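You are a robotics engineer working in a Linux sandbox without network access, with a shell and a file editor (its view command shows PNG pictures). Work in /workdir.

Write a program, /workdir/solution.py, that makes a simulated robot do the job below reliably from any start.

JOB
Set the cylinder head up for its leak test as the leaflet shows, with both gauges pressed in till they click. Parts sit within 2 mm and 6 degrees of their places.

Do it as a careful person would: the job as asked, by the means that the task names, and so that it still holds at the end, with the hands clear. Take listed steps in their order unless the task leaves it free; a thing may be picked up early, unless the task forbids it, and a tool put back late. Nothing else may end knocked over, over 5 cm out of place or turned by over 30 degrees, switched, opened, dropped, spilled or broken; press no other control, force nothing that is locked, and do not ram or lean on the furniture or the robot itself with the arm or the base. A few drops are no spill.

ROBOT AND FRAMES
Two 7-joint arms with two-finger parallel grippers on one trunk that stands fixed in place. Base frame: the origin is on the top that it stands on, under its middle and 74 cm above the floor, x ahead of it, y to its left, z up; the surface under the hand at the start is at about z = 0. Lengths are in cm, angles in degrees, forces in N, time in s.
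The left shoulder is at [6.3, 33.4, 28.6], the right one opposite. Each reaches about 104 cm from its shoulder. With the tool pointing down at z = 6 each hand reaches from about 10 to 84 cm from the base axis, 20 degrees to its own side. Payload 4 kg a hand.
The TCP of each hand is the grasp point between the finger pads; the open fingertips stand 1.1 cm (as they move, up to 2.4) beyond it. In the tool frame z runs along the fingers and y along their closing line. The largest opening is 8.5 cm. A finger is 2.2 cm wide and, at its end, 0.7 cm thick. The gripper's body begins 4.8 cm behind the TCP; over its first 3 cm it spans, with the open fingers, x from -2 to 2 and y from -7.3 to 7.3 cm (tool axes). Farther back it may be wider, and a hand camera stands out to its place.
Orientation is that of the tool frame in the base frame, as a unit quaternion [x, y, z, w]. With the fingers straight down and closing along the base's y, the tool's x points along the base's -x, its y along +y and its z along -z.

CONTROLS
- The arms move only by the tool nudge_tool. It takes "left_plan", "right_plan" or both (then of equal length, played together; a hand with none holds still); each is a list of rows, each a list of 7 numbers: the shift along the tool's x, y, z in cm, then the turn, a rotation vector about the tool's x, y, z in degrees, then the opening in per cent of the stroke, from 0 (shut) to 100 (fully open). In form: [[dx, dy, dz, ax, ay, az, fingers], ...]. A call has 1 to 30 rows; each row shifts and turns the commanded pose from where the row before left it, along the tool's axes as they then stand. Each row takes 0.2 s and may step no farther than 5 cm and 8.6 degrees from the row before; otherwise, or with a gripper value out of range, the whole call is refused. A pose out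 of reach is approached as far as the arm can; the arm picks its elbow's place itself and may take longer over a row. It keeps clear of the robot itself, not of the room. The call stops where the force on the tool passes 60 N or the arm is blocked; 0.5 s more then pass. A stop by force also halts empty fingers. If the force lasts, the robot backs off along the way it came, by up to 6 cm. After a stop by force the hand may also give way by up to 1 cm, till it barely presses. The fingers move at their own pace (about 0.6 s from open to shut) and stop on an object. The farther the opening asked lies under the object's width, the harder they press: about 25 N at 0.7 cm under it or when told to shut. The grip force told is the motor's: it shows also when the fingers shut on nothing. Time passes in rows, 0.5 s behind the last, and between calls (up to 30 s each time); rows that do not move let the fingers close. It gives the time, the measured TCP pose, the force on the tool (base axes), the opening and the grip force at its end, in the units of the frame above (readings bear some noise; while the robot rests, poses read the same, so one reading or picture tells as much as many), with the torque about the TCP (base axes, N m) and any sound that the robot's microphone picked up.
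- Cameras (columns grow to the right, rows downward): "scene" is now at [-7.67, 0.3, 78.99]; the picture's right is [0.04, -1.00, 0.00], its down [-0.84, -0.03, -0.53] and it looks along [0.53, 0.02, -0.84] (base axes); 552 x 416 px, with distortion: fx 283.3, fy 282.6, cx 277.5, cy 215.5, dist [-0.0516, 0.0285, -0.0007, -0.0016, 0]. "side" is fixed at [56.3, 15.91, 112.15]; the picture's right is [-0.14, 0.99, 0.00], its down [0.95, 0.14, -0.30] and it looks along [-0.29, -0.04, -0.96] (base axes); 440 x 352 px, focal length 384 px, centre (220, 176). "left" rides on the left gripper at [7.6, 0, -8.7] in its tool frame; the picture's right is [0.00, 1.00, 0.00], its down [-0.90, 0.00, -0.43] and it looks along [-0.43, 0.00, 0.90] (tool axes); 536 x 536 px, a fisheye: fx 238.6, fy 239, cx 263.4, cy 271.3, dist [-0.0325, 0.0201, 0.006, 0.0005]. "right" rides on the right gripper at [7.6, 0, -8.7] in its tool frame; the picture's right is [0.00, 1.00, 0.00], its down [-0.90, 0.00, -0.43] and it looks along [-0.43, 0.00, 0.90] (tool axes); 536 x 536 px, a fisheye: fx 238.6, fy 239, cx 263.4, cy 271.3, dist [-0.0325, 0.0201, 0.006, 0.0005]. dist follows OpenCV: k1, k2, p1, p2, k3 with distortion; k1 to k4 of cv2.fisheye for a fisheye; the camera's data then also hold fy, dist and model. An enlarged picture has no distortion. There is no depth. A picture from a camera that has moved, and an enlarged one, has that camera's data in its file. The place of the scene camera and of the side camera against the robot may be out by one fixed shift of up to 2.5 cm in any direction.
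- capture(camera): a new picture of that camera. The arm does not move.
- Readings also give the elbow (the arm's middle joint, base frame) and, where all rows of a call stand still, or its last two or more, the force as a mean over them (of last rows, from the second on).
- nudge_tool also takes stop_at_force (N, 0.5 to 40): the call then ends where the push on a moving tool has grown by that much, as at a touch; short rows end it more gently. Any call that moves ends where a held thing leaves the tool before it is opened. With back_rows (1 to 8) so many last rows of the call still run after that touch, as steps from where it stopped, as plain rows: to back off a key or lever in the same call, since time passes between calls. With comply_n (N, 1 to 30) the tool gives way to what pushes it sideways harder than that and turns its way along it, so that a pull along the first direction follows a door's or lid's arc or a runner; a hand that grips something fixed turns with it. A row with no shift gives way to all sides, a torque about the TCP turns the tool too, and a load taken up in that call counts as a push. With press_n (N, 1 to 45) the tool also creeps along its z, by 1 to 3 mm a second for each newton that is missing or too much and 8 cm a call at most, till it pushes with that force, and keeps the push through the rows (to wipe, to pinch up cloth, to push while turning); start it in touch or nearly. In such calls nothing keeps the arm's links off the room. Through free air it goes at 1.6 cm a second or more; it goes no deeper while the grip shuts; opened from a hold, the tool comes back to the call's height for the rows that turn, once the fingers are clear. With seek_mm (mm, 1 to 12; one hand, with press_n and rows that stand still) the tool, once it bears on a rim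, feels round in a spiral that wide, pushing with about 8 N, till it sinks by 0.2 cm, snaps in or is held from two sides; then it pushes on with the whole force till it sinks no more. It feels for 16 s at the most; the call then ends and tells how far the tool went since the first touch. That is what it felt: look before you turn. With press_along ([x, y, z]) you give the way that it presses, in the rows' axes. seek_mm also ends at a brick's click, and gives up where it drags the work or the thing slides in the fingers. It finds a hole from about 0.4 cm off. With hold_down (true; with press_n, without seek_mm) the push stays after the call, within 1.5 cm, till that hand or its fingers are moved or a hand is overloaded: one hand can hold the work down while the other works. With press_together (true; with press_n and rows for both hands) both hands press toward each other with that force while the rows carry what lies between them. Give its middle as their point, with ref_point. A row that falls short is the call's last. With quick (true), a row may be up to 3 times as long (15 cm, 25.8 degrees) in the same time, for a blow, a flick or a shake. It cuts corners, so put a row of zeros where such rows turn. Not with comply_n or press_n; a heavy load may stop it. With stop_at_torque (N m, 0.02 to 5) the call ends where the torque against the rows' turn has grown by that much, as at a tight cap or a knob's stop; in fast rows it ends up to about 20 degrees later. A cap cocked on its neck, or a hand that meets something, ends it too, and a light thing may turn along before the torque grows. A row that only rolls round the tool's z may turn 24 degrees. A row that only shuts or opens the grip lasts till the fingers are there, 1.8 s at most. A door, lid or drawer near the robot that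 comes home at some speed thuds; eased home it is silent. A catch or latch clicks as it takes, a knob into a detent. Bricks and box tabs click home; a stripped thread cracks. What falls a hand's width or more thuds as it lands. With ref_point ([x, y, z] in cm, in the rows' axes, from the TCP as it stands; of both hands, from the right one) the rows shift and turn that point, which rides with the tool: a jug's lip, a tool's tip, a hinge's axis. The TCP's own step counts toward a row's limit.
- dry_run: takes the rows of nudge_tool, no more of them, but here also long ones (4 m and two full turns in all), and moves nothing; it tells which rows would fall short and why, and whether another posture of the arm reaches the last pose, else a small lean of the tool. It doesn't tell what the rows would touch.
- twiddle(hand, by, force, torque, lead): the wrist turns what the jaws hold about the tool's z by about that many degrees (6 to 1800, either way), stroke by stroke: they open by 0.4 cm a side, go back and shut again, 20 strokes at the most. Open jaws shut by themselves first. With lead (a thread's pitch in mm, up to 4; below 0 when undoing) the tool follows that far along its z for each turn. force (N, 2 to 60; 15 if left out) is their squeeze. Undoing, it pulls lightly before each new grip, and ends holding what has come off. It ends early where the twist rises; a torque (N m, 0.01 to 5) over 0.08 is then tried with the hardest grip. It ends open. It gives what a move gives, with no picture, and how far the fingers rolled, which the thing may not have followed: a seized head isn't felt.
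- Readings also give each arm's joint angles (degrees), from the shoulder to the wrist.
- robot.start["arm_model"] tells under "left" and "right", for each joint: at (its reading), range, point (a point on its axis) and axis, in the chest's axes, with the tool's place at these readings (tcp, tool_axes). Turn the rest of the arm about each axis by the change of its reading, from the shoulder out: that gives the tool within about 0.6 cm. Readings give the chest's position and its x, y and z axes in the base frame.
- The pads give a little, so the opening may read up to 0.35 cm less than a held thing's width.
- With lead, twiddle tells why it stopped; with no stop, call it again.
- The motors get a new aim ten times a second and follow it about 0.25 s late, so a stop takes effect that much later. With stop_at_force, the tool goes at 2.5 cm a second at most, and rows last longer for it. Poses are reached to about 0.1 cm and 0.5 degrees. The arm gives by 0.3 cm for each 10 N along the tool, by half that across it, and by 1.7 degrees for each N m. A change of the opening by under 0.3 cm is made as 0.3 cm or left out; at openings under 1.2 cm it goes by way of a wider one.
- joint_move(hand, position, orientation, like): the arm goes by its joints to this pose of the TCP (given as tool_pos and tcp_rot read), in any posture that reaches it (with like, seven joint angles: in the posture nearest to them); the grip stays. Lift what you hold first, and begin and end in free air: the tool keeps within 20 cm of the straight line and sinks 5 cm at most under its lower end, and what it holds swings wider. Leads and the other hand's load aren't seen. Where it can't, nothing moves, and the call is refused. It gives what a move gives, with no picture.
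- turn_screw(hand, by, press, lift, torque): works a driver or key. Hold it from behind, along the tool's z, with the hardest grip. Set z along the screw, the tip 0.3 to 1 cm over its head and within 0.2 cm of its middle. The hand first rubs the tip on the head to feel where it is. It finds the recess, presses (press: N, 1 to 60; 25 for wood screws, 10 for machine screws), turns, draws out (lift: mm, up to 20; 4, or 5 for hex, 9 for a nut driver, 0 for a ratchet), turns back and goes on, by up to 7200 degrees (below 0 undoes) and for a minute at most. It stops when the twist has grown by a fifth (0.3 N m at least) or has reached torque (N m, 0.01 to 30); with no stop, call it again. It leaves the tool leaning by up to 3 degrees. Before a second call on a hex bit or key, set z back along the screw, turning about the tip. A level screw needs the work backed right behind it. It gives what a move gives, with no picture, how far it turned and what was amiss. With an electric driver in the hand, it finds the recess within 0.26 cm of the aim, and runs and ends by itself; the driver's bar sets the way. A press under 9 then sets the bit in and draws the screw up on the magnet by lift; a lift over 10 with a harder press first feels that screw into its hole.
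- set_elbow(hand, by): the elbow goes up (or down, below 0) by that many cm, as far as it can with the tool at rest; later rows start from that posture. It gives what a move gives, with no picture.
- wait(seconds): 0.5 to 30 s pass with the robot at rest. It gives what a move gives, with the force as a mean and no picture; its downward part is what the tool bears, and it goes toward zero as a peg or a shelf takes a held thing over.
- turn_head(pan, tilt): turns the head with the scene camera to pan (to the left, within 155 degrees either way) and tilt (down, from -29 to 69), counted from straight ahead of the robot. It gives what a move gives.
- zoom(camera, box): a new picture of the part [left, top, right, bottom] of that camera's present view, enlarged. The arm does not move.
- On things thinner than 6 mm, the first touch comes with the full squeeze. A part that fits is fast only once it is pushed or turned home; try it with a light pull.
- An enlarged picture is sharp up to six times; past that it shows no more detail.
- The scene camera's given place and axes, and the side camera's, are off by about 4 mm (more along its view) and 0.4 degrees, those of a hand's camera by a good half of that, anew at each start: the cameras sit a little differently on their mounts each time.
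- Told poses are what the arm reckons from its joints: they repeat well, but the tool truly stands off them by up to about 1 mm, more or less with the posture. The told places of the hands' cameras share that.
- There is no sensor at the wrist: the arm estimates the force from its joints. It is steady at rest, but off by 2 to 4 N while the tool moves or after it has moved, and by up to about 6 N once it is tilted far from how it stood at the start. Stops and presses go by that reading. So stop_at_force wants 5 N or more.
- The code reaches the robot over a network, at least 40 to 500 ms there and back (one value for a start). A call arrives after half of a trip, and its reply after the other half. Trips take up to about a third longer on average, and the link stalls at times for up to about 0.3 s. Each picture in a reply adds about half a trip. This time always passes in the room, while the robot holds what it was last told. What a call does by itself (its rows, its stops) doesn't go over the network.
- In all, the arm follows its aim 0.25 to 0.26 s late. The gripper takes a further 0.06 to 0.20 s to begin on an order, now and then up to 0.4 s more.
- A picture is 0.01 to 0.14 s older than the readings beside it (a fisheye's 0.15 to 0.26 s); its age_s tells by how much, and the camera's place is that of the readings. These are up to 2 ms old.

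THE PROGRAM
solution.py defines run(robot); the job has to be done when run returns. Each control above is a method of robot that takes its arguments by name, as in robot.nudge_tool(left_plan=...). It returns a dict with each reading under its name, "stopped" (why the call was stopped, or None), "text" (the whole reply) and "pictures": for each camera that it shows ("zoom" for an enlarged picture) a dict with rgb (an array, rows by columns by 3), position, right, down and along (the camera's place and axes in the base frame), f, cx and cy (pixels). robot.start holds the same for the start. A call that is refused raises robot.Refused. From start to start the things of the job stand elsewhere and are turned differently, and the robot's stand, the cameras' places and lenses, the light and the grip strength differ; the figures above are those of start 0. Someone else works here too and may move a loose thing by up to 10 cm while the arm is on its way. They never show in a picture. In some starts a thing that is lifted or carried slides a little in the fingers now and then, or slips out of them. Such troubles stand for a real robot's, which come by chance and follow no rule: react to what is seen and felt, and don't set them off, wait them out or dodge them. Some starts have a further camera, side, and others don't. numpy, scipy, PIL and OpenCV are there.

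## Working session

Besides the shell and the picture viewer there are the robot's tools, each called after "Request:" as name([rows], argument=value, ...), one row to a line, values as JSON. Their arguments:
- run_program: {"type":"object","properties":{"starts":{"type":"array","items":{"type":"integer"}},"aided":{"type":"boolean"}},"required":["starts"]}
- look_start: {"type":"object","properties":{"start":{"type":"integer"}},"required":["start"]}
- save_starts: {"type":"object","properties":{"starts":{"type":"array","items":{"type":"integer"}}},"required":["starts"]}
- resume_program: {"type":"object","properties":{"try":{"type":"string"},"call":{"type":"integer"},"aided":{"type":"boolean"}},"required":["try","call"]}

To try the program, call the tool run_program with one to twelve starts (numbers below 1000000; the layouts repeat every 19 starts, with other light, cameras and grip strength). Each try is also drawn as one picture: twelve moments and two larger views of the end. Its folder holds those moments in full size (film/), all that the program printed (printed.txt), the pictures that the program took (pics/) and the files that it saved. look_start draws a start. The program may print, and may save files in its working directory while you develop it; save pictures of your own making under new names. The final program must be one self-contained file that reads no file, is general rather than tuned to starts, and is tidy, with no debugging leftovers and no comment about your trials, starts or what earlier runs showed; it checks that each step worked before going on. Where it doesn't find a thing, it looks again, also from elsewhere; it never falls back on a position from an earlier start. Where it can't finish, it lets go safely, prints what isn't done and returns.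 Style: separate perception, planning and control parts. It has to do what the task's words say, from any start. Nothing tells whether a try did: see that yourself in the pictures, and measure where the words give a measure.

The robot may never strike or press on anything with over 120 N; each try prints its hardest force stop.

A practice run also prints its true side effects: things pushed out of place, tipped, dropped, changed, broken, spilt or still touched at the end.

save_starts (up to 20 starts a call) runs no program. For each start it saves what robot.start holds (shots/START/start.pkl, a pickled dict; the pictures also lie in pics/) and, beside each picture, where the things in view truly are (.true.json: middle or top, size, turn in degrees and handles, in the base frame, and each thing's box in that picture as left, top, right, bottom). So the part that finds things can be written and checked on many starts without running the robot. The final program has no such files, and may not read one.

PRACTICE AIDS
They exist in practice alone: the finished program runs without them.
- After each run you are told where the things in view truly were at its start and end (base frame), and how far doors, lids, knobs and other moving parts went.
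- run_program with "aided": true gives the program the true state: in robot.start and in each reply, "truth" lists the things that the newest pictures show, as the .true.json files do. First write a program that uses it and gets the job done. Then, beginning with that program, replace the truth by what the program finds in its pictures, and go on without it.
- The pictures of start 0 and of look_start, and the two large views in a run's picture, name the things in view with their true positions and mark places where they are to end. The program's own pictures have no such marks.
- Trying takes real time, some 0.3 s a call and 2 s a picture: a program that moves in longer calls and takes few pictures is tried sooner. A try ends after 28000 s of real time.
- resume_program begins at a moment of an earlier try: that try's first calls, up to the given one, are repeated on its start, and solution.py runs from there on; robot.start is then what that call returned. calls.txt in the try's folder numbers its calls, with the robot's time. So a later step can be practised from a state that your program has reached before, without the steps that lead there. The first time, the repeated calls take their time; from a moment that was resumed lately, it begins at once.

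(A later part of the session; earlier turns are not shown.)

```bash
cd /workdir; cat src/30_vision.py src/40_finding.py
```

```text
# =============================================================================
# Perception: pictures, and fitting outlines to them
# =============================================================================

def camera_pose(picture):
    u, _, v = np.linalg.svd(np.stack([picture["right"], picture["down"], picture["along"]], 1))
    return pose(picture["position"], u @ v)


def zoom_boxes(lens, camera, points, tiles):
    """Boxes in a fisheye picture whose enlargements together just show these points."""
    local = carry(inverse(camera), points)
    flat = np.clip(local[:, :2] / np.maximum(local[:, 2:], 0.5), (-1.0, -1.3), (1.0, 0.9))
    middle, half = (flat.min(0) + flat.max(0)) / 2, max(np.ptp(flat, axis=0).max() / 2 / tiles, 0.19)
    for tile in grid(np.arange(tiles), np.arange(tiles)):
        window = middle + half * (1.85 * (tile - (tiles - 1) / 2) + grid([-1, 0, 1], [-1, 0, 1]).reshape(3, 3, 2))
        radius = norm(window)[..., None] + 1e-9
        pixels = window / radius * np.arctan(radius) * lens["f"] + (lens["cx"], lens["cy"])
        box = [pixels[0, :, 0].max(), pixels[:, 0, 1].max(), pixels[2, :, 0].min(), pixels[:, 2, 1].min()]
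        yield [int(value) for value in np.clip(np.round(box), 0, lens["rgb"].shape[0])]


def stitch(pictures):
    """One picture out of overlapping enlargements that were taken from the same place."""
    if len(pictures) == 1:
        return pictures[0]
    f = np.mean([p["f"] for p in pictures])
    lows = np.array([-np.array([p["cx"], p["cy"]]) / p["f"] for p in pictures])
    highs = lows + [np.array(p["rgb"].shape[1::-1]) / p["f"] for p in pictures]
    centre = -f * np.sort(lows, 0)[int(len(pictures) ** 0.5) - 1]
    size = (f * np.sort(highs, 0)[-int(len(pictures) ** 0.5)] + centre).astype(int)
    total = 0
    for p, low in zip(pictures, lows):
        weight = np.outer(*[np.bartlett(n) + 1e-3 for n in p["rgb"].shape[:2]])[..., None]
        warp = np.c_[f / p["f"] * np.eye(2), f * low + centre + (f / p["f"] - 1) / 2]
        total = total + cv2.warpAffine(np.dstack([p["rgb"] * weight, weight]), warp, tuple(size.tolist()),
                                       borderMode=cv2.BORDER_REPLICATE)
    return dict(pictures[0], rgb=np.round(total[..., :3] / total[..., 3:]).astype(np.uint8),
                f=f, cx=centre[0], cy=centre[1])


def sample(image, pixels):
    """The image's values at pixels (N x M x 2), zero outside it."""
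    pixels = np.clip(pixels, -9, 9999).astype(np.float32)
    return np.concatenate([cv2.remap(image, pixels[i:i + 30000], None, cv2.INTER_LINEAR)
                           for i in range(0, len(pixels), 30000)])


class View:
    """An enlarged picture, with the pose of its camera and the fingers that stand in it."""

    def __init__(self, picture, camera, fingers=()):
        self.picture, self.camera, self.fingers = picture, camera, list(fingers)
        self.eye, self.f = camera[:3, 3], picture["f"]
        self.centre = np.array([picture["cx"], picture["cy"]]) - 0.5
        self.rgb = cv2.GaussianBlur(picture["rgb"].astype(np.float32), (0, 0), 0.7)
        self._tensor, self._grain = None, {}

    def reddened(self):
        """The same view with red as white and all else dark."""
        red, green = self.rgb[..., :1], self.rgb[..., 1:2]
        grey = 128 + 120 * np.tanh(10 * (red - green) / (red + green + 20))
        return View(dict(self.picture, rgb=np.repeat(grey, 3, 2)), self.camera, self.fingers)

    def pixels(self, local):
        """Where points given in the camera's frame are in the picture."""
        return local[..., :2] / np.maximum(local[..., 2:], 0.1) * self.f + self.centre

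    def project(self, points):
        return self.pixels(carry(inverse(self.camera), points))

    def inside(self, pixels, border=3):
        half = np.array(self.rgb.shape[1::-1]) / 2
        return largest(np.abs(pixels - half) - half) < -border

    def scale(self, point):
        """Pixels to the cm at a point."""
        return self.f / max(carry(inverse(self.camera), point)[2], 1.0)

    def colour(self, points):
        return sample(self.rgb, self.project(points).reshape(1, -1, 2))[0]

    def grain(self, blur):
        """A map of how clearly the edges within `blur` pixels run one way, as a vector at twice their angle."""
        level = int(np.clip(np.round(2 * np.log2(blur)), 0, 9))
        if self._tensor is None:
            image = np.log(self.rgb + 25)
            gx, gy = (cv2.Sobel(image, cv2.CV_32F, i, 1 - i, scale=1 / 8) for i in (1, 0))
            xx, yy, xy = dot(gx, gx) / 3, dot(gy, gy) / 3, dot(gx, gy) / 3
            floor = max(6 * np.median((xx + yy)[::4, ::4]), 0.012 ** 2)
            self._tensor = np.dstack([xx - yy, 2 * xy, xx + yy]) / (xx + yy + 8 * floor)[..., None]
        if level not in self._grain:
            sigma = 2 ** (level / 2)
            shrink = max(1, int(sigma / 1.9))
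            smooth = cv2.resize(self._tensor, None, fx=1 / shrink, fy=1 / shrink, interpolation=cv2.INTER_AREA)
            smooth = cv2.resize(cv2.GaussianBlur(smooth, (0, 0), sigma / shrink), None, fx=shrink, fy=shrink)
            self._grain[level] = smooth / (smooth[..., 2:] + 0.03 + 0.15 / sigma)
        return self._grain[level]

    def edges(self, pixels, normals, polarity, reach):
        """The offset along each normal to the likeliest edge within reach, and that edge's weight."""
        offsets = np.arange(-np.ceil(reach) - 2, np.ceil(reach) + 2.5)
        line_ = pixels[:, None] + offsets[:, None] * normals[:, None]
        along = normals[:, None, ::-1] * (1, -1)
        left, centre, right = (sample(self.rgb, line_ + k * along) for k in (-2, 0, 2))
        profile = (left + centre + right) / 3
        step = profile[:, 2:] - profile[:, :-2]
        strength = (norm(step) - 0.6 * norm(right - left)[:, 1:-1]) / (profile[:, 1:-1].sum(-1) + 75) * 3 ** 0.5
        strength = np.where(step.sum(-1) * polarity[:, None] < 0, 0, strength)
        before, here, after = strength[:, :-2], strength[:, 1:-1], strength[:, 2:]
        offsets = offsets[2:-2] + 0.5 * (before - after) / np.minimum(before - 2 * here + after, -1e-6)
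        weight = np.where((here >= before) & (here > after) & (here > 0.025), here / (here + 0.05), 0)
        best = np.argmax(weight * np.exp(-1.5 * (offsets / reach) ** 2), 1)[:, None]
        return np.take_along_axis(offsets, best, 1)[:, 0], np.take_along_axis(weight, best, 1)[:, 0]


def trace(view, shape, poses, screens=(), every=1, camera=None):
    """A shape's outline in a view for each of a stack of poses."""
    camera = view.camera if camera is None else camera
    points, tangents, polarity, group, visible = shape.outline(carry(inverse(poses), camera[None, :3, 3]), every)
    to_camera = inverse(camera) @ poses
    pixels = view.pixels(carry(to_camera, points))
    along = view.pixels(carry(to_camera, points + 0.01 * tangents)) - pixels
    visible = visible & view.inside(pixels)
    if len(screens):
        visible &= ~hidden(carry(poses, points), camera[:3, 3], screens)
    return points, pixels, unit(along[..., ::-1] * (1, -1)), polarity, group, visible


def rough_scores(views, shape, poses, blur, screens=(), every=3):
    """How well the outline at each pose runs along the pictures' edges, to within `blur` cm."""
    scores, middle = [], carry(poses, shape.middle[None]).mean((0, 1))
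    for chunk in np.array_split(poses, 1 + len(poses) // 1500):
        total = seen = 0
        for view in views:
            _, pixels, normals, _, group, visible = trace(view, shape, chunk, screens, every)
            grain, (nx, ny) = sample(view.grain(blur * view.scale(middle)), pixels), np.moveaxis(normals, -1, 0)
            members = (group[:, None] == shape.groups).astype(float)
            total = total + (visible * (grain[..., 0] * (nx * nx - ny * ny) + grain[..., 1] * 2 * nx * ny)) @ members
            seen = seen + visible @ members
        spare = 0.1 * len(views) * members.sum(0) + 1e-6
        overall = total.sum(1) / (seen + spare).sum(1)
        scores.append((overall + ((total + spare * overall[:, None]) / (seen + spare)).min(1)) / 2)
    return np.concatenate(scores)


def distinct(shape, poses, scores, apart, count):
    """The best poses, none of which lies within `apart` cm of a better one."""
    order = np.argsort(-scores)
    marks = carry(poses[order], np.array([shape.middle, 0 * Z] if isinstance(shape, Turned) else 5 * np.eye(3)))
    free, chosen = np.ones(len(order), bool), []
    while free.any() and len(chosen) < count:
        best = np.argmax(free)
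        chosen.append(order[best])
        free &= norm(marks - marks[best]).max(1) > apart
    return poses[chosen], scores[chosen]


def about_middle(shape, six):
    """A small move of a shape, in its own axes and about its middle."""
    return pose(shape.middle) @ small_pose(six) @ pose(-shape.middle)


def climb(views, shape, seeds, blur, freedom, screens=(), keep=60):
    """The best poses near the best seeds, found by trying ever smaller random moves."""
    random = np.random.default_rng(0)
    poses = seeds[np.argsort(-rough_scores(views, shape, seeds, blur, (), 5))[:100 * keep]]
    poses, _ = distinct(shape, poses, rough_scores(views, shape, poses, blur, screens), 3 * blur, keep)
    for share in (1.0, 0.7, 0.45, 0.3):
        moves = random.normal(size=(40 * len(poses), 6)) * freedom * share
        moves[::40] = 0
        tried = np.repeat(poses, 40, 0) @ about_middle(shape, moves)
        scores = rough_scores(views, shape, tried, blur * share, screens).reshape(-1, 40)
        poses = tried.reshape(-1, 40, 4, 4)[np.arange(len(scores)), scores.argmax(1)]
        poses, scores = distinct(shape, poses, scores.max(1), 3 * blur, max(3, int(keep * share)))
    return poses


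def match(view, shape, where, screens, reach, camera=None):
    """The visible outline points that have an edge within `reach` cm, with where it is."""
    points, pixels, normals, polarity, group, visible = trace(
        view, shape, where[None], view.fingers + list(screens), camera=camera)
    visible, scale = visible[0], view.scale(carry(where, shape.middle))
    points, pixels, normals, group = points[0, visible], pixels[0, visible], normals[0, visible], group[visible]
    offsets = weights = np.zeros(0)
    if visible.any():
        offsets, weights = view.edges(pixels, normals, polarity[visible], max(2.0, reach * scale))
    return points, pixels + offsets[:, None] * normals, normals, weights, offsets / scale, group, scale


def align(arrange, sightings, doubt, reaches):
    """Finds the small corrections that lay outlines on the pictures' edges.

    sightings: (view, shape, screens); arrange(x): (camera pose, shape pose) for each of them;
    doubt: how far each correction may be expected to go.
    """
    x = np.zeros(len(doubt))
    for reach in reaches:
        matches = [match(view, shape, where, screens, reach, camera)
                   for (view, shape, screens), (camera, where) in zip(sightings, arrange(x))]
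        weights = np.concatenate([m[3] for m in matches])

        def misfit(x):
            return np.concatenate([
                np.sum((view.pixels(carry(inverse(camera) @ where, m[0])) - m[1]) * m[2], -1) / m[6]
                for (view, _, _), (camera, where), m in zip(sightings, arrange(x), matches)])

        error, start = misfit(x), x.copy()
        slope = np.stack([(misfit(x + 1e-3 * step) - error) * 1e3 for step in np.eye(len(x))], 1)
        for width in (1.0, 0.6, 0.4, 0.3, 0.3):
            now = error + slope @ (x - start)
            trust = weights / (1 + (now / (width * reach)) ** 2) / (2 * max(reach, 0.1)) ** 2
            x = x - np.linalg.solve(slope.T * trust @ slope + np.diag(1 / doubt ** 2),
                                    slope.T @ (trust * now) + x / doubt ** 2)
    return x


def support(views, shape, where, screens=(), within=0.1):
    """The share of the visible outline that lies on edges, judged mostly by its worst group."""
    found = [match(view, shape, where, screens, within) for view in views]
    hits = np.concatenate([(m[3] > 0) & (np.abs(m[4]) < max(within, 1 / m[6])) for m in found])
    group = np.concatenate([m[5] for m in found])
    spare = 4 + 6 * len(views)
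    overall = hits.sum() / (len(hits) + spare)
    shares = [(hits[group == g].sum() + spare * overall) / (np.sum(group == g) + spare) for g in shape.groups]
    return (overall + np.min(shares)) / 2


def fit(views, shape, guess, doubt, screens=(), reaches=(0.4, 0.25, 0.15, 0.1)):
    """The thing of that shape that fits the pictures best near a guessed pose."""
    def arrange(x):
        where = guess @ about_middle(shape, x)
        return [(view.camera, where) for view in views]

    x = align(arrange, [(view, shape, screens) for view in views], np.asarray(doubt, float), reaches)
    where = guess @ about_middle(shape, x)
    return Thing(shape, where, support(views, shape, where, screens, max(reaches[-1], 0.06)))


# =============================================================================
# Perception: finding the things of the job
# =============================================================================

SURE = 0.62                                 # the support that a thing needs to count as found


def flat_poses(low, high, step, yaws):
    x, y, yaw = grid(spread(low[0], high[0], step), spread(low[1], high[1], step), yaws).T
    return pose(np.stack([x, y, 0 * x], 1), turn(Z, yaw))


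def screens_of(things):
    """The solids that hide what is behind them; the plate's sheet is clear."""
    chosen = {PLATE: slice(1, None), HEAD: slice(None)}
    return [solid.grown(-0.12) for thing in things for solid in thing.solids()[chosen.get(thing.shape, slice(-1, None))]]


def find_fixture(views, shape, low, high, things):
    """The best fit of a large thing that stands flat on the bench between two corners."""
    screens = screens_of(things)
    if shape in HOLES:
        views = views + [view.reddened() for view in views]
    seeds = flat_poses(low, high, 1.5, np.arange(-30, 31, 6) if shape is LEAFLET else np.arange(-90, 90, 7.5))
    poses = climb(views, shape, seeds, 0.8, (1, 1, 0, 0, 0, 4), screens, keep=20)[:4]
    found = [fit(views, shape, guess, (1, 1, 0.02, 0.05, 0.05, 3), screens, (0.8, 0.5, 0.35)) for guess in poses]
    return max(found, key=lambda thing: thing.score)


def calibrate(views, head):
    """The correction of a hand camera's mount, and the head, from views of the head in different poses.

    The head is tried both ways round: its intake seats are the wider ones.
    """
    doubt, results = np.array([0.2, 0.2, 0.2, 0.3, 0.3, 0.3, 0.5, 0.5, 0.03, 0.05, 0.05, 1.0]), []
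    for guess in head.pose @ pose(rotation=turn(Z, [0, 180])):
        def arrange(x):
            return [(view.camera @ small_pose(x[:6]), guess @ about_middle(HEAD, x[6:])) for view in views]

        x = align(arrange, [(view, HEAD, ()) for view in views], doubt, (0.6, 0.4, 0.3, 0.2, 0.1, 0.06))
        score = np.mean([support([view], HEAD, view.camera @ inverse(camera) @ where, within=0.08)
                         for view, (camera, where) in zip(views, arrange(x))])
        results.append((small_pose(x[:6]), Thing(HEAD, arrange(x)[0][1], score)))
    return max(results, key=lambda result: result[1].score)


def resting_places(middle, reach, step, solids):
    """Points around a place on the bench and on the solids' tops."""
    places = grid(spread(-reach, reach, step), spread(-reach, reach, step), [0])
    places = places[norm(places) < reach] + middle * (1, 1, 0)
    found = [places]
    for solid in solids:
        back = inverse(solid.where)
        enter, leave = solid.passage(carry(back, places + 50 * Z), back[:3, :3] @ -Z)
        found.append((places + (50 - enter)[:, None] * Z)[enter < leave])
    places = np.vstack(found)
    places = places[places[:, 2] < DECK + 2]
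    return places[clearance(places + 0.3 * Z, solids, 1) > 0.1]


def rods(views, middle, reach, solids):
    """Points in free space where the edges in all views agree on a straight line, and its direction there."""
    axes = spread(-reach, reach, 0.4), spread(-reach, reach, 0.4), np.arange(0.5, 14, 0.4)
    points = grid(*axes) + middle * (1, 1, 0)
    points = points[(points[:, 2] < 7) | (clearance(points, solids[:1], 3) < 3)]

    def grain(view, points):
        return sample(view.grain(0.3 * view.scale(middle)), view.project(points)[:, None])[:, 0, :2]

    strength = sum(norm(grain(view, points)) for view in views)
    points = points[np.argsort(-strength)[:len(points) // 6]]
    points = points[clearance(points, solids, 1) > 0.15]
    planes = strength = 0
    for view in views:
        vector, flat = grain(view, points), (view.project(points) - view.centre) / view.f
        across = np.arctan2(vector[:, 1], vector[:, 0]) / 2
        across = np.stack([np.cos(across), np.sin(across)], 1)
        normal = unit(np.c_[across, -np.sum(across * flat, 1)]) @ view.camera[:3, :3].T
        planes = planes + norm(vector)[:, None, None] ** 2 * normal[:, :, None] * normal[:, None]
        strength = strength + norm(vector) ** 2
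    misfit, directions = np.linalg.eigh(planes)
    order = np.argsort(25 * misfit[:, 0] - strength)
    _, first = np.unique(np.floor(points[order] / 1.2), axis=0, return_index=True)
    chosen = order[np.sort(first)[:2500]]
    return points[chosen], directions[chosen, :, 0]


def busy(views, points, blur):
    """The third of the points around which the views show the most edges."""
    strength = sum(sample(view.grain(blur * view.scale(points.mean(0))), view.project(points)[:, None])[:, 0, 2]
                   for view in views)
    return points[np.argsort(-strength)[:len(points) // 3]]


def guesses(views, shape, middle, reach, things):
    """Likely poses of a part: in a hole, standing, upside down, lying or leaning."""
    solids, screens = solids_of(thing for thing in things if isinstance(thing.shape, Rigid)), screens_of(things)
    if shape is PLATE:
        places = resting_places(middle, reach, 1.3, solids)
        seeds = pose(places[:, None], turn(Z, np.arange(0, 180, 7.5))).reshape(-1, 4, 4)
        return climb(views, shape, seeds, 0.7, (0.8, 0.8, 0.6, 4, 4, 4), keep=20)
    places, half = resting_places(middle, reach, 0.35, solids), shape.length / 2
    middles = busy(views, places + shape.length * Z, shape.radius) - half * Z
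    families = [(pose(middles - half * Z), 30), (pose(middles + half * Z, turn(X, 180)), 10)]
    if shape in SEATS:
        points, ways = rods(views, middle, reach, solids)
        families.append((np.concatenate([pose(points - along * side * ways, frame(side * ways))
                                         for side in (1, -1) for along in np.arange(1, 7, 0.7)]), 80))
    else:
        middles = busy(views, resting_places(middle, reach, 0.25 + 0.25 * shape.radius, solids) + shape.radius * Z,
                       shape.radius)
        ways = turn(Z, np.arange(0, 180 if shape is DOWEL else 360, 22.5)) @ X
        families.append((np.concatenate([pose(middles - half * way, frame(way)) for way in ways]), 30))
    holes = [pose(carry(thing.pose, HOLES[thing.shape])) for thing in things if thing.shape in HOLES]
    return np.concatenate(holes + [climb(views, shape, seeds, 0.3, (0.3, 0.3, 0.4, 5, 5, 0), screens, keep)
                                   for seeds, keep in families])


def overlap(a, b):
    """How deep one thing's core lies in the other."""
    def depth(a, b):
        core = np.linspace((0, 0, 0.3), 2 * a.shape.middle - 0.3 * Z, 12)
        return 0.3 - clearance(carry(a.pose, core), b.solids(), 1).min()
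    return max(depth(a, b), depth(b, a))


def possible(part, things):
    """Whether a part could be at rest there: not inside anything, and not far from what might bear it."""
    skin = carry(part.pose, skin_of(part.shape, 0.6))
    fixed = [thing for thing in things if isinstance(thing.shape, Rigid) and thing.shape is not LEAFLET]
    lowest = skin[:, 2].min()
    in_hole = any(norm(carry(thing.pose, HOLES[thing.shape]) - part.pose[:3, 3]).min() < 0.7
                  for thing in fixed if thing.shape in HOLES)
    nearest = clearance(skin, solids_of(fixed), 2).min()
    leaflet = clearance(skin, solids_of(thing for thing in things if thing.shape is LEAFLET), 2)
    return (lowest > -0.5 and np.median(leaflet) > 1.0 and (in_hole or nearest > -0.5 and min(lowest, nearest) < 0.7)
            and all(overlap(part, thing) < 0.4 for thing in things if isinstance(thing.shape, Turned)))


def find_parts(views, shapes, middle, reach, things):
    """The parts of these alike shapes around a place, beside the things that are known."""
    screens, found, kept = screens_of(things), [], []
    for guess in guesses(views, shapes[0], middle, reach, things):
        fits = [fit(views, shape, guess, (0.5, 0.5, 0.5, 8, 8, 3), screens) for shape in shapes]
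        found.append(max(fits, key=lambda thing: thing.score))
    for part in sorted(found, key=lambda thing: -thing.score):
        if part.score > 0.3 and possible(part, things + kept):
            kept.append(part)
    return kept
```

```bash
cd /workdir; cat src/50_arms.py src/70_robot.py; cat solution.py; cat data.py; cat tmp/t4.py
```

```text
# =============================================================================
# Planning: arm postures and free paths
# =============================================================================

HANDS = ("left", "right")
FREE_AIR = 1.8                      # the least gap that a move by the joints keeps
MAST = cylinder(4.5, 0, 85, pose((0, 0, 0), turn(Y, -4)))
WALL = Box((60, -200, -50), (120, 200, 200))
TABLE = Box((-200, -200, -50), (200, 200, 0))


def other(hand):
    return HANDS[hand == "left"]


def hand_points(opening, step):
    """Points on the hand's surface, closer together on the fingers than on the body."""
    fingers = [solid.skin(step * (1 if i % 4 < 2 else 2)) for i, solid in enumerate(finger_solids(opening))]
    return np.vstack(fingers + [solid.skin(max(3 * step, 2.0)) for solid in HAND_BODY])


def skin_of(shape, step):
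    return np.vstack([solid.skin(step) for solid in shape.solids])


def euler_zyz(rotation):
    """Both sets of z-y-z angles of a stack of rotations."""
    first = np.stack([np.arctan2(rotation[..., 1, 2], rotation[..., 0, 2]),
                      np.arccos(np.clip(rotation[..., 2, 2], -1, 1)),
                      np.arctan2(rotation[..., 2, 1], -rotation[..., 2, 0])], -1)
    return first, first * (1, -1, 1) + (np.pi, 0, np.pi)


class Arm:
    """One arm's kinematics, and its links as balls along the lines between its joints."""

    SWIVELS = np.radians(np.arange(-105, 106, 15))
    LINKS = ((1, 3, 5.8), (3, 5, 5.2), (5, 6, 4.6))     # from joint, to joint, radius

    def __init__(self, start, hand):
        model, chest = start["arm_model"][hand], pose(start["chest position"], np.transpose(start["chest axes"]))
        points = carry(chest, np.vstack([model["point"], model["tcp"]]))
        axes = unit(np.vstack([model["axis"], model["tool_axes"]])) @ chest[:3, :3].T
        for i, reading in enumerate(model["at"]):
            back = turn(axes[i], -reading)
            points[i + 1:] = (points[i + 1:] - points[i]) @ back.T + points[i]
            axes[i + 1:] = axes[i + 1:] @ back.T
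        self.points, self.axes, self.tool_axes = points, axes[:7], axes[7:].T
        self.low, self.high = np.transpose(model["range"])
        self.shoulder = np.array([*points[0, :2], points[1, 2]])
        self.lengths = np.diff(points[[1, 3, 5, 7], 2])
        self.column = cylinder(4.9, 0, self.shoulder[2] + 4, pose(self.shoulder * (1, 1, 0)))

    def chain(self, postures):
        """The joints' places and the tool's pose for each of a stack of postures."""
        postures = np.atleast_2d(postures)
        rotation, places = np.eye(3), [np.tile(self.points[0], (len(postures), 1))]
        for i in range(7):
            rotation = rotation @ turn(self.axes[i], postures[:, i])
            places.append(places[-1] + rotation @ (self.points[i + 1] - self.points[i]))
        return np.stack(places, 1), pose(places[-1], rotation @ self.tool_axes)

    def reaches(self, tools):
        span = norm(tools[..., :3, 3] - self.lengths[2] * tools[..., :3, 2] - self.shoulder)
        return (span > 26.0) & (span < 71.5)

    def postures(self, tools):
        """The postures (K x N x 7) that pass through N nearby tool poses inside the joints' ranges."""
        if not self.reaches(tools).all():
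            return np.zeros((0, len(tools), 7))
        upper, fore, last = self.lengths
        to_wrist = tools[:, :3, 3] - last * tools[:, :3, 2] - self.shoulder
        span, way = norm(to_wrist)[:, None], unit(to_wrist)
        bend = np.arccos((span ** 2 - upper ** 2 - fore ** 2) / (2 * upper * fore))
        along = (upper ** 2 - fore ** 2 + span ** 2) / (2 * span)
        up, swivel = unit(Z - way[:, 2:] * way), self.SWIVELS[:, None, None]
        out = np.cos(swivel) * up + np.sin(swivel) * np.cross(way, up)
        elbow = along * way + np.sqrt(upper ** 2 - along ** 2) * out
        upper_axes = frame(elbow, to_wrist - elbow)
        wrist = np.swapaxes(upper_axes @ turn(Y, np.degrees(bend[:, 0])), -1, -2) @ tools[:, :3, :3] @ self.tool_axes.T
        bend = np.broadcast_to(bend, elbow.shape[:2] + (1,))
        angles = np.vstack([np.concatenate([a, bend, b], -1) for a in euler_zyz(upper_axes) for b in euler_zyz(wrist)])
        angles = (np.degrees(angles) * np.sign(self.axes.sum(1)) + 180) % 360 - 180
        inside = (self.room(angles) > (9, 6, 9, 1, 9, 5, 9)).all((1, 2))
        return angles[inside & (np.abs(np.diff(angles, axis=1)) < 50).all((1, 2))]

    def room(self, postures):
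        return np.minimum(postures - self.low, self.high - postures)

    def exact(self, posture, tool):
        """The posture near a rough one that puts the tool just at a pose."""
        for _ in range(6):
            tools = self.chain(np.vstack([posture, posture + 0.01 * np.eye(7)]))[1]
            error = np.hstack([tools[:, :3, 3] - tool[:3, 3], 0.3 * rotvec(tools[:, :3, :3] @ tool[:3, :3].T)])
            slope = (error[1:] - error[0]).T / 0.01
            posture = posture - slope.T @ np.linalg.solve(slope @ slope.T + 1e-4 * np.eye(6), error[0])
        return posture

    def link_gaps(self, postures, solids):
        """The gap between the links and the nearest solid in each posture."""
        joints, share = self.chain(postures)[0], np.linspace(0, 1, 9)[:, None, None]
        gaps = [clearance(joints[:, a] + share * (joints[:, b] - joints[:, a]), solids, 14).min(0) - radius
                for a, b, radius in self.LINKS]
        own = clearance(joints[:, 5:7], [self.column], 14).min(1) - 5.2
        return np.min(gaps + [own, clearance(joints[:, [3, 5]], solids, 14).min(1) - 7], 0)

    def solids(self, posture, opening):
        joints, tools = self.chain(posture)
        links = [cylinder(radius + 1.5, -5, norm(joints[0, b] - joints[0, a]) + 5,
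                          pose(joints[0, a], frame(joints[0, b] - joints[0, a]))) for a, b, radius in self.LINKS]
        return links + [self.column] + [solid.grown(1.5).at(tools[0]) for solid in HAND_BODY + finger_solids(opening)]


class Space:
    """Where one arm may go, with the points of its hand and of what that holds."""

    def __init__(self, arm, posture, solids, points):
        self.arm, self.posture, self.solids, self.points = arm, np.array(posture), solids, points

    def gaps(self, tools, points=None, enough=4.0):
        points = self.points if points is None else points
        return clearance(carry(tools, points), self.solids + [self.arm.column], enough).min(-1)

    def best_postures(self, tools, since=None):
        """The clear postures through these tool poses, the handiest first, with their costs."""
        postures = self.arm.postures(np.array(tools))
        if not len(postures):
            return postures, np.zeros(0)
        flat = postures.reshape(-1, 7)
        gaps = self.arm.link_gaps(flat, self.solids).reshape(len(postures), -1).min(1)
        elbows = self.arm.chain(postures[:, 0])[0][:, 3, 2]
        travel = np.abs(postures[:, 0] - (self.posture if since is None else since))
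        cramp = np.maximum(np.array([30, 20, 30, 8, 30, 20, 30]) - self.arm.room(postures).min(1), 0).sum(1)
        twist = np.maximum(np.abs(postures[:, 0, [0, 2, 4]]) - 70, 0).sum(1)
        costs = (0.015 * twist + 0.004 * travel.max(1) + 0.001 * travel.sum(1) + 0.03 * cramp + 0.2 * np.maximum(5 - gaps, 0)
                 + 0.03 * np.maximum(62 - elbows, 0) + 0.003 * np.abs(np.diff(postures, axis=1)).sum((1, 2)))
        order = [i for i in np.argsort(costs) if gaps[i] > 1.0]
        return postures[order], costs[order]

    def margins(self, postures):
        tools = self.arm.chain(postures)[1]
        return np.minimum(self.gaps(tools), self.arm.link_gaps(postures, self.solids) + 1.0)

    def is_free(self, start, end, least):
        """Whether the straight way by the joints keeps clear, the more so the farther from its ends."""
        share = spread(0, 1, 2.5 / max(np.abs(end - start).max(), 2.5))[:, None]
        postures = start + share * (end - start)
        wanted = np.minimum(least + 0.03 * np.abs(end - start).max() * np.minimum(share, 1 - share)[:, 0], 3.0)
        return all((self.margins(postures[i::4]) > wanted[i::4]).all() for i in (2, 0, 1, 3) if len(postures) > i)

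    def path(self, goal):
        """Postures that lead to a goal by straight, free ways; None where none is found."""
        least = min(FREE_AIR, 0.8 * self.margins(np.array([self.posture, goal])).min())
        if least < 0.2:
            return None
        if self.is_free(self.posture, goal, least):
            return self.straightened([self.posture, goal])
        random, trees = np.random.default_rng(0), [[[self.posture]], [[goal]]]
        for attempt in range(300):
            via = self.posture + random.uniform(-0.1, 1.1) * (goal - self.posture)
            via = np.clip(via + random.normal(size=7) * (12 + attempt / 5), self.arm.low + 10, self.arm.high - 10)
            if self.margins(via[None])[0] < 3:
                continue
            ways = []
            for tree in trees:
                nearest = sorted(tree, key=lambda way: len(way) * 30 + np.abs(way[-1] - via).max())[:3]
                way = next((way + [via] for way in nearest if self.is_free(way[-1], via, least)), None)
                if way:
                    tree.append(way)
                    ways.append(way)
            if len(ways) == 2:
                return self.straightened(ways[0] + ways[1][-2::-1])
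        return None

    def straightened(self, way):
        """The way's later postures, with more between where the tool would swing wide or dip."""
        result = []
        for start, end in zip(way, way[1:]):
            share = np.linspace(0, 1, 13)[:, None]
            places = self.arm.chain(start + share * (end - start))[1][:, :3, 3]
            wide = norm(places - places[0] - share * (places[-1] - places[0])).max() > 15
            if wide or places[:, 2].min() < places[[0, -1], 2].min() - 3.5:
                result += self.straightened([start, (start + end) / 2, end])
            else:
                result.append(end)
        return result


def look_poses(space, mount, target, way, distance, roll=None):
    """Tool poses and postures from which the camera sees a target along about that way, the best first."""
    found = []
    for lean, further in ((0, 0), (10, 0), (0, 6), (20, 3), (30, 8)):
        for about in np.arange(0, 360, 60 if lean else 360):
            along = frame(way) @ turn(Z, about) @ turn(X, lean) @ Z
            rolls = np.arange(0, 360, 30.0)
            rotations = frame(along, -X) @ turn(Z, rolls)
            tools = pose(target - (distance + further) * along - rotations @ mount[:3, 3], rotations)
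            for tool, turned, free in zip(tools, rolls, space.gaps(tools) > 3):
                off = 0 if roll is None else abs((turned - roll + 180) % 360 - 180)
                postures, costs = space.best_postures([tool]) if free and off < 50 else ([], [])
                if len(costs):
                    found.append((costs[0] + 0.02 * off, tool, postures[0, 0]))
        if len(found) > 1:
            break
    return [entry[1:] for entry in sorted(found, key=lambda entry: entry[0])]


# =============================================================================
# Control: the robot's hands and cameras
# =============================================================================

class Trouble(Exception):
    """A step did not work; the job looks again and goes on from what it finds."""


class Body:
    """The robot's controls in terms of poses, with its newest readings."""

    def __init__(self, robot):
        self.robot, self.readings = robot, dict(robot.start)
        self.arms = {hand: Arm(robot.start, hand) for hand in HANDS}
        pictures = robot.start["pictures"]
        self.lenses = {hand: pictures.get(hand) or robot.capture(camera=hand)["pictures"][hand] for hand in HANDS}
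        self.told_mount = {hand: inverse(self.tool(hand)) @ camera_pose(self.lenses[hand]) for hand in HANDS}
        self.mount = dict(self.told_mount)
        self.asked = {hand: min(self.opening(hand), STROKE) for hand in HANDS}

    def call(self, control, **arguments):
        reply = getattr(self.robot, control)(**arguments)
        self.readings.update(reply)
        return reply

    def tool(self, hand):
        return pose(self.readings[hand + "_tool_pos"], Rotation.from_quat(self.readings[hand + "_tcp_rot"]).as_matrix())

    def posture(self, hand):
        return np.array(self.readings[hand + "_joint angles"])

    def opening(self, hand):
        return self.readings[hand + "_opening"]

    def force(self, hand):
        return np.array(self.readings[hand + "_ft_force"])

    def rows(self, hand, tools, step):
        """The rows that take the tool in straight lines through these poses."""
        rows, last = [], self.tool(hand)
        for start, end in zip([last] + tools, tools):
            length, turned = gap(start, end)
            count = int(max(length / step, turned / min(8.0, 4 * step))) + 1
            for i in range(count):
                now = between(start, end, (i + 1) / count)
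                move, last = inverse(last) @ now, now
                rows.append([*move[:3, 3].tolist(), *rotvec(move[:3, :3]).tolist(), 100 * self.asked[hand] / STROKE])
        return rows

    def nudge(self, hand, rows, **options):
        try:
            return self.call("nudge_tool", **{hand + "_plan": rows}, **options)
        except self.robot.Refused as refusal:
            raise Trouble(f"a move was refused: {refusal}") from refusal

    def slide(self, hand, *tools, step=1.5, **options):
        """Moves in straight lines; tells why it was stopped, if it was."""
        rows = self.rows(hand, list(tools), step)
        for first in range(0, len(rows), 30):
            stopped = self.nudge(hand, rows[first:first + 30], **options)["stopped"]
            if stopped:
                return stopped
        return None

    def set_opening(self, hand, width):
        self.asked[hand] = float(np.clip(width, 0, STROKE))
        self.nudge(hand, [[0, 0, 0, 0, 0, 0, 100 * self.asked[hand] / STROKE]])

    def swing(self, hand, space, tool, posture):
        """Goes to a pose by the joints along a free path; tells whether it got there."""
        arm = self.arms[hand]
        way = space.path(arm.exact(posture, tool))
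        for posture in way or ():
            goal = tool if posture is way[-1] else arm.chain(posture)[1][0]
            try:
                reply = self.call("joint_move", hand=hand, position=goal[:3, 3].tolist(), like=posture.tolist(),
                                  orientation=Rotation.from_matrix(goal[:3, :3]).as_quat().tolist())
            except self.robot.Refused:
                return False
            if reply["stopped"]:
                raise Trouble(f"the {hand} arm was stopped: {reply['stopped']}")
        return way is not None

    def view(self, hand, points, tiles=1):
        """An enlarged picture of some points from that hand's camera."""
        boxes = zoom_boxes(self.lenses[hand], self.tool(hand) @ self.mount[hand], np.asarray(points), tiles)
        picture = stitch([self.robot.zoom(camera=hand, box=box)["pictures"]["zoom"] for box in boxes])
        tool = camera_pose(picture) @ inverse(self.told_mount[hand])
        view = View(picture, tool @ self.mount[hand],
                    [solid.grown(0.06).at(tool) for solid in finger_solids(self.opening(hand)) + HAND_BODY[:1]])
        view.tool = tool
        return view

import sys,os,time,pickle
sys.path.insert(0,'/workdir')
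from lib import *
def run(robot):
    t0=time.time(); b=Body(robot); log=dict(start={k:v for k,v in robot.start.items() if k!='pictures'},views=[],mount=b.told_mount); T=[]
    def note(tr):
        for t in tr or ():
            t={k:t[k] for k in('name','centre','yaw','tilt')}
            if t not in T: T.append(t)
    note(robot.start['truth'])
    keep=[Box((20,-60,0),(75,70,28))]
    for h in HANDS: b.slide(h,shifted(b.tool(h),max(0.1,38-b.tool(h)[2,3])*Z),step=3)
    def space(h): return Space(b.arms[h],b.posture(h),keep+[TABLE,WALL,MAST]+b.arms[other(h)].solids(b.posture(other(h)),8.5),hand_points(8.5,1.0))
    def look(h,target,way,dist,half,tag,roll=None,tiles=1):
        target=np.array(target,float); t=time.time()
        for tool,q in look_poses(space(h),b.mount[h],target,unit(way),dist,roll)[:4]:
            t1=time.time()
            if b.swing(h,space(h),tool,q): break
            print('swing failed')
        else: print('no look',tag); return
        a=np.arange(12)*np.pi/6; v=b.view(h,target+half*np.c_[np.cos(a),np.sin(a),0*a],tiles)
        note(robot.capture(camera=h)['truth'] if tag.startswith('over') else None)
        log['views'].append(dict(tag=tag,hand=h,pic=v.picture,tool=v.tool,opening=b.opening(h)))
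    def park(h):
        s=1 if h=='left' else -1; sp=space(h)
        for tool,q in look_poses(sp,b.mount[h],np.array([30.,s*45,0]),-Z,46,0):
            if b.swing(h,space(h),tool,q): return
    def get(n): return np.array([t for t in T if t['name']==n][0]['centre'])
    for h in HANDS[::-1]: look(h,[33,30 if h=='left' else -28,0],-Z,48,36,'over',0,2)
    park('right')
    look('left',[35,5,0],-Z,48,36,'overmid',0,2)
    H=get('test head')+[0,0,5.3]
    keep[:]=[Box((12,-60,0),(75,70,10.6)),Box((H[0]+16,H[1]-24,0),(75,H[1]+35,10)),Box((H[0]+20,H[1]-24,0),(75,H[1]+35,20)),Box((H[0]+24,H[1]-24,0),(75,H[1]+35,27))]
    for h,name in(('left','valve board'),('right','gauge board')):
        for way,roll in(((0,0,-1),-60),((0.35,0,-1),0),((0,0,-1),60),((-.2,0,-1),0)):
            look(h,H,way,23,14,'head',roll)
        try: C=get(name)*[1,1,0]
        except IndexError: C=H*[1,1,0]+([1.5,29,0] if h=='left' else [4,-31,0])
        for way in((0,0,-1),(.4,.1,-1),(0,.45,-1),(-.4,0,-1),(0,-.45,-1)):
            look(h,C,way,36,23 if h=='left' else 25,name,None,2)
        park(h)
    log['truth']=T
    pickle.dump(log,open('log.pkl','wb')); print('total',time.time()-t0,len(log['views']))
import pickle,glob,os,time
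from lib import *
from dev import overlay, ortho
from mont import mont
NAME={'intake valve':'intake valve','exhaust valve':'exhaust valve','dowel':'deck dowel','gauge':'vacuum gauge','cylinder head':'test head','test plate':'test plate','valve board':'valve board','gauge board':'gauge board','leaflet':'leak test leaflet'}
def load(s):
    f=sorted(f for f in glob.glob(f'/workdir/runs/0*_start{s}/log.pkl') if '008'<=os.path.basename(os.path.dirname(f))[:3]<='010')[-1]
    return pickle.load(open(f,'rb'))
def views(L,tag,hand=None,mount=None):
    mount=mount or L['mount']; out=[]
    for v in L['views']:
        if v['tag'].startswith(tag) and hand in(None,v['hand']):
            w=View(v['pic'],v['tool']@mount[v['hand']],[s.grown(0.06).at(v['tool']) for s in finger_solids(v['opening'])+HAND_BODY[:1]]); w.tool=v['tool']; w.hand=v['hand']; out.append(w)
    return out
def truth(L,shape): return [t for t in L['truth'] if t['name']==NAME[shape.name]]
def yaw(t): return np.degrees(np.arctan2(t.pose[1,0],t.pose[0,0]))
import sys; sys.path.insert(0,'/workdir')
from data import *
def report(L,shapes,found):
    T=[t for sh in shapes for t in truth(L,sh)]; used=set(); good=[]; bad=[]
    for p in found:
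        c=carry(p.pose,[0,0,2.25]) if p.shape is PLATE else p.middle
        d=[norm(c-t['centre']) for t in T]; i=int(np.argmin(d)); tilt=angle(p.axis,Z)
        dt=min(abs(tilt-T[i]['tilt']),abs(180-tilt-T[i]['tilt']))
        if d[i]<0.5 and i not in used and dt<6:
            used.add(i); good.append('%.2f%s'%(p.score,'' if T[i]['name']==NAME[p.shape.name] else 'KIND')+('(%.2f,%.0f)'%(d[i],dt) if d[i]>.2 or dt>2.5 else ''))
        else: bad.append('%.2f@%s/%.0f'%(p.score,p.middle.round().astype(int).tolist(),tilt))
    return '%s: %s MISS%s false %s'%(shapes[0].name[:5],' '.join(good),[(T[i]['centre'],T[i]['tilt']) for i in range(len(T)) if i not in used],' '.join(bad[:2]))
which=sys.argv[1]
for s in map(int,sys.argv[2:]):
    L=load(s); D=pickle.load(open(f'tmp/fix{s}.pkl','rb')); F=D['fix']
    things=[Thing(HEAD,D['head']),Thing(LEAFLET,F['leaflet'])]
    for tag,board,kinds in(('valve',VALVE_BOARD,[(INTAKE,EXHAUST)]),('gauge',GAUGE_BOARD,[(PLATE,),(GAUGE,),(DOWEL,)])):
        if tag[0] not in which: continue
        t0=time.time(); V=views(L,tag,None,D['mount']); c=F[board.name][:3,3]
        b=find_fixture(V,board,c-4,c+4,things); things.append(b); tr=truth(L,board)[0]
        print(s,tag,'%.2f'%b.score,(b.pose[:2,3]-tr['centre'][:2]).round(2),'%.1f'%((yaw(b)-tr['yaw'])%180-90),'t%.0f'%(time.time()-t0),end=' ')
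        for shapes in kinds:
            t0=time.time(); found=find_parts(V,shapes,c,25,things)
            print(report(L,shapes,found).replace(' MISS[]',''),'t%.0f'%(time.time()-t0),end=' ')
            if os.environ.get('G'):
                for p in found[:9]:
                    ms=[match(v,p.shape,p.pose,screens_of(things),.1) for v in V]; h=np.concatenate([(m[3]>0)&(abs(m[4])<.1) for m in ms]); g=np.concatenate([m[5] for m in ms])
                    print('\n  ',p.shape.name,p.middle.round(1),'%.2f'%p.score,[(int(h[g==k].sum()),int((g==k).sum())) for k in p.shape.groups],end='')
            things+=[p for p in found if p.score>.45][:{'in':8,'te':1}.get(shapes[0].name[:2],2)]
        print(flush=True)
        if len(sys.argv)==3: mont([overlay(v,things[2:],screens_of(things[:1])) for v in V],f'tmp/{tag[0]}.png',3,.62)
```

View /workdir/start0/pics/000_scene.png

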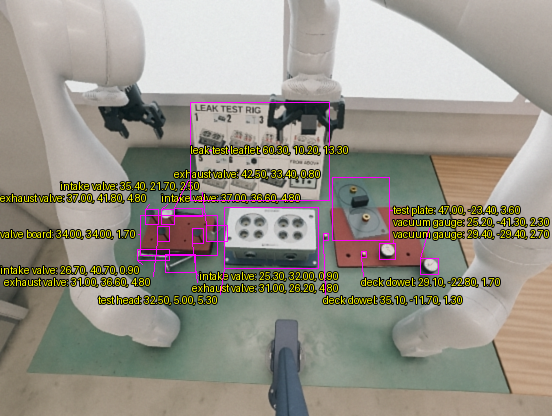

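```bash
cd /workdir; cat dev.py mont.py summ.py; python3 summ.py 0; nproc; free -g; cat tmp/t2.py
```

```text
import numpy as np, time, pickle, os
from scipy.spatial.transform import Rotation as Rot
DOWN=np.array([[-1.,0,0],[0,1,0],[0,0,-1]])
def Rz(a): return Rot.from_euler('z',a,degrees=True).as_matrix()
def Ry(a): return Rot.from_euler('y',a,degrees=True).as_matrix()
def Rx(a): return Rot.from_euler('x',a,degrees=True).as_matrix()
class Dev:
    def __init__(s,robot):
        s.r=robot; s.last=dict(robot.start); s.op={h:robot.start[h+'_opening']/8.5*100 for h in('left','right')}; s.log=[]
        s.op={h:min(100,v) for h,v in s.op.items()}
    def upd(s,r):
        s.last.update({k:v for k,v in r.items() if k!='pictures'}); return r
    def pose(s,h): return np.array(s.last[h+'_tool_pos']),Rot.from_quat(s.last[h+'_tcp_rot']).as_matrix()
    def move(s,h,p,R=None,op=None,step=4.,**kw):
        p0,R0=s.pose(h)
        if R is None:R=R0
        if op is not None: s.op[h]=op
        p=np.array(p,float); rv=Rot.from_matrix(R0.T@R).as_rotvec(degrees=True)
        n=max(1,int(np.ceil(max(np.linalg.norm(p-p0)/step,np.linalg.norm(rv)/8))))
        rows=[]
        for i in range(n):
            Ri=R0@Rot.from_rotvec(rv*i/n,degrees=True).as_matrix()
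            rows.append([*map(float,Ri.T@(p-p0)/n),*map(float,rv/n),float(s.op[h])])
        for i in range(0,n,30):
            r=s.upd(s.r.nudge_tool(**{h+'_plan':rows[i:i+30]},**kw))
        p1,R1=s.pose(h)
        print('move',h,p.round(2),'err',(p1-p).round(2),Rot.from_matrix(R1@R.T).as_rotvec(degrees=True).round(2),'F',r[h+'_ft_force'],'op',r[h+'_opening'],r['stopped'],r[h+'_joint angles'])
        return r
    def grip(s,h,op):
        s.op[h]=op
        r=s.upd(s.r.nudge_tool(**{h+'_plan':[[0,0,0,0,0,0,op]]})); print('grip',r[h+'_opening'],r[h+'_finger_force']); return r
    def keep(s,tag,pic):
        s.log.append(dict(tag=tag,pic=pic,state={k:v for k,v in s.last.items() if k!='arm_model'})); return pic
    def cap(s,c,tag=''):
        r=s.upd(s.r.capture(camera=c)); return s.keep(tag or c,r['pictures'][c])
    def zoom(s,c,box,tag=''):
        r=s.upd(s.r.zoom(camera=c,box=[int(round(b)) for b in box])); return s.keep(tag or 'z'+c,r['pictures']['zoom'])
    def save(s,name='log.pkl'): pickle.dump(s.log,open(name,'wb'))
def project(pic,P):
    P=np.asarray(P,float)-pic['position']
    x,y,z=P@pic['right'],P@pic['down'],P@pic['along']
    if pic.get('model')=='fisheye':
        r=np.hypot(x,y)+1e-12; t=np.arctan2(r,z); k=pic['dist']
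        td=t*(1+k[0]*t**2+k[1]*t**4+k[2]*t**6+k[3]*t**8); u,v=x/r*td,y/r*td
    else:
        u,v=x/z,y/z
        if pic.get('model')=='radial':
            k1,k2,p1,p2,k3=pic['dist']; r2=u*u+v*v; g=1+k1*r2+k2*r2**2+k3*r2**3
            u,v=u*g+2*p1*u*v+p2*(r2+2*u*u),v*g+p1*(r2+2*v*v)+2*p2*u*v
    return np.stack([pic['f']*u+pic['cx'],pic.get('fy',pic['f'])*v+pic['cy']],-1)
from kin0 import *
def jm(d,h,pos,R,w=1.0):
    arm=Arm(d.r.start,h); pos=np.array(pos,float); Q=arm.ik(pos,R); q0=np.array(d.last[h+'_joint angles'])
    if not len(Q): print('no ik',h,pos); return None
    el=arm.fk(Q)[0][:,3,2]
    margin=np.minimum(Q-arm.lo,arm.hi-Q)
    cost=w*np.abs(Q-q0).sum(1)-4*el+3*np.clip(25-margin,0,99).sum(1)
    for k in np.argsort(cost)[:30:3]:
        q=arm.polish(Q[k],pos,R); t=time.time(); t0=d.last['time']
        try: r=d.upd(d.r.joint_move(hand=h,position=pos.tolist(),orientation=Rot.from_matrix(R).as_quat().tolist(),like=q.tolist()))
        except d.r.Refused as e: print('refused',e,q0,q.round()); continue
        p1,R1=d.pose(h)
        print('jm',h,pos.round(1),'err',(p1-pos).round(2),Rot.from_matrix(R1@R.T).as_rotvec(degrees=True).round(2),'dq',(np.array(r[h+'_joint angles'])-q).round(1),'q',q.round(),'t',round(r['time']-t0,1),round(time.time()-t,1),r['stopped'])
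        return r
CAMP=np.array([7.6,0,-8.7]); CAMR=np.array([[0,1,0],[-.9023,0,-.431],[-.431,0,.9023]]).T
def lookpose(eye,target,downhint):
    a=unit(np.array(target,float)-eye); dn=unit(np.array(downhint,float)-a*np.dot(a,downhint)); Rc=np.stack([np.cross(dn,a),dn,a],1)
    R=Rc@CAMR.T; U,_,V=np.linalg.svd(R); R=U@V
    return np.array(eye)-R@CAMP,R
def zs(d,h,P,half,pic,tag=''):
    c=project(pic,P); return d.zoom(h,[c[0]-half,c[1]-half,c[0]+half,c[1]+half],tag)
def ortho(pic,o,ex,ey,xr,yr,s=30,grid=1,lab=2,gain=1):
    import cv2
    xs=np.arange(xr[0],xr[1],1/s); ys=np.arange(yr[0],yr[1],1/s); X,Y=np.meshgrid(xs,ys)
    uv=project(pic,np.array(o)+X[...,None]*np.array(ex)+Y[...,None]*np.array(ey)).astype(np.float32)
    im=cv2.remap(pic['rgb'],uv[...,0],uv[...,1],cv2.INTER_CUBIC)
    if gain!=1: im=(255*(im/255.)**(1/gain)).astype(np.uint8)
    if grid:
        ov=im.copy()
        for x in np.arange(np.ceil(xr[0]/grid)*grid,xr[1],grid):
            u=int(round((x-xr[0])*s)); cv2.line(ov,(u,0),(u,9999),(255,255,0),1)
            if abs(x/lab-round(x/lab))<1e-6: cv2.putText(im,'%g'%x,(u+1,10),0,.35,(255,0,0)); cv2.putText(ov,'%g'%x,(u+1,10),0,.35,(255,0,0))
        for y in np.arange(np.ceil(yr[0]/grid)*grid,yr[1],grid):
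            v=int(round((y-yr[0])*s)); cv2.line(ov,(0,v),(9999,v),(255,255,0),1)
            if abs(y/lab-round(y/lab))<1e-6: cv2.putText(im,'%g'%y,(0,v-1),0,.35,(255,0,0)); cv2.putText(ov,'%g'%y,(0,v-1),0,.35,(255,0,0))
        im=cv2.addWeighted(im,.7,ov,.3,0)
    return im
def overlay(view,things,screens=(),cols=None):
    import cv2,lib
    im=view.picture['rgb'].copy()
    for k,t in enumerate(things):
        _,px,_,_,_,vis=lib.trace(view,t.shape,t.pose[None],list(view.fingers)+list(screens))
        c={'intake valve':(0,255,255),'exhaust valve':(255,255,0)}.get(t.shape.name,(0,255,0))
        for u in px[vis]: cv2.circle(im,tuple(np.round(u*16).astype(int)),14,c,-1,cv2.LINE_AA,4)
    return im
import sys
from PIL import Image
def mont(files,out,cols=2,scale=1.0):
    ims=[Image.open(f).convert('RGB') if isinstance(f,str) else Image.fromarray(f) for f in files]
    if scale!=1: ims=[i.resize((int(i.width*scale),int(i.height*scale)),Image.LANCZOS) for i in ims]
    w=max(i.width for i in ims);h=max(i.height for i in ims)
    rows=(len(ims)+cols-1)//cols
    M=Image.new('RGB',(w*cols,h*rows))
    for k,i in enumerate(ims): M.paste(i,((k%cols)*w,(k//cols)*h))
    M.save(out)
if __name__=='__main__':
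    mont(sys.argv[4:],sys.argv[1],int(sys.argv[2]),float(sys.argv[3]))
import json,glob,pickle,sys
for s in map(int,sys.argv[1:]):
    th={}
    for f in glob.glob(f'shots/{s}/pics/*.true.json'):
        for t in json.load(open(f))['things']:
            th[(t['name'],tuple(t['centre']))]=t
    d=pickle.load(open(f'shots/{s}/start.pkl','rb'))
    print('== start',s,list(d['pictures']),d['left_tool_pos'],d['right_tool_pos'],d['head pan, tilt'],d['pictures']['scene']['position'],d['chest position'])
    for k in sorted(th):
        t=th[k]; print('   ',t['name'][:7],t['centre'],t['yaw'],t['tilt'],end=';')
    print()
== start 0 ['scene', 'right', 'left', 'side'] [49.16, 39.62, 29.09] [37.58, -2.16, 39.34] [2.0, 57.7] [-7.67  0.3  78.99] [0.01, -0.02, 28.59]
    deck do [29.1, -22.8, 1.7] -45.0 0;    deck do [35.1, -11.7, 1.3] 124.0 0;    exhaust [31.0, 26.2, 4.8] -90.0 0;    exhaust [31.0, 36.6, 4.8] -90.0 0;    exhaust [37.0, 41.8, 4.8] -90.0 0;    exhaust [42.5, 33.4, 0.8] 175.0 83;    intake  [25.3, 32.0, 0.9] -135.0 81;    intake  [26.7, 40.7, 0.9] -180.0 81;    intake  [35.4, 21.7, 2.5] -110.0 58;    intake  [37.0, 36.6, 4.8] -90.0 0;    leak te [60.3, 10.2, 13.3] -92.0 0;    test he [32.5, 5.0, 5.3] -90.0 0;    test pl [47.0, -23.4, 3.6] -168.0 6;    vacuum  [25.2, -41.3, 2.3] -4.0 0;    vacuum  [29.4, -29.4, 2.7] -87.0 0;    valve b [34.0, 34.0, 1.7] -90.0 0;
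2
               total        used        free      shared  buff/cache   available
Mem:               3           0           3           0           0           3
Swap:              0           0           0
import sys; sys.path.insert(0,'/workdir')
from data import *
R={}
for s in map(int,sys.argv[1:]):
    L=load(s); V=views(L,'over'); t0=time.time(); out=[]; F={}
    for shape,lo,hi in((HEAD,(15,-15),(45,30)),(VALVE_BOARD,(10,10),(50,60)),(GAUGE_BOARD,(10,-50),(50,0)),(LEAFLET,(40,-15),(75,40))):
        t=find_fixture(V,shape,lo,hi,list(F.values())[:1]); F[shape]=t
        tr=truth(L,shape)[0]
        out.append('%s %.2f %s %.1f'%(shape.name[:5],t.score,(t.pose[:2,3]-tr['centre'][:2]).round(2),(yaw(t)-tr['yaw']-90+180)%360-180))
    t1=time.time(); M={}
    for h in HANDS:
        fix,H=calibrate(views(L,'head',h),F[HEAD]); M[h]=L['mount'][h]@fix
        out.append('| %s %.2f %s %.2f'%(h[0],H.score,(H.pose[:3,3]-np.array(truth(L,HEAD)[0]['centre'])*[1,1,0]).round(2),yaw(H)))
    print(s,*out,'t %.1f %.1f'%(t1-t0,time.time()-t1))
    pickle.dump(dict(mount=M,fix={k.name:v.pose for k,v in F.items()},head=H.pose),open(f'tmp/fix{s}.pkl','wb'))
```

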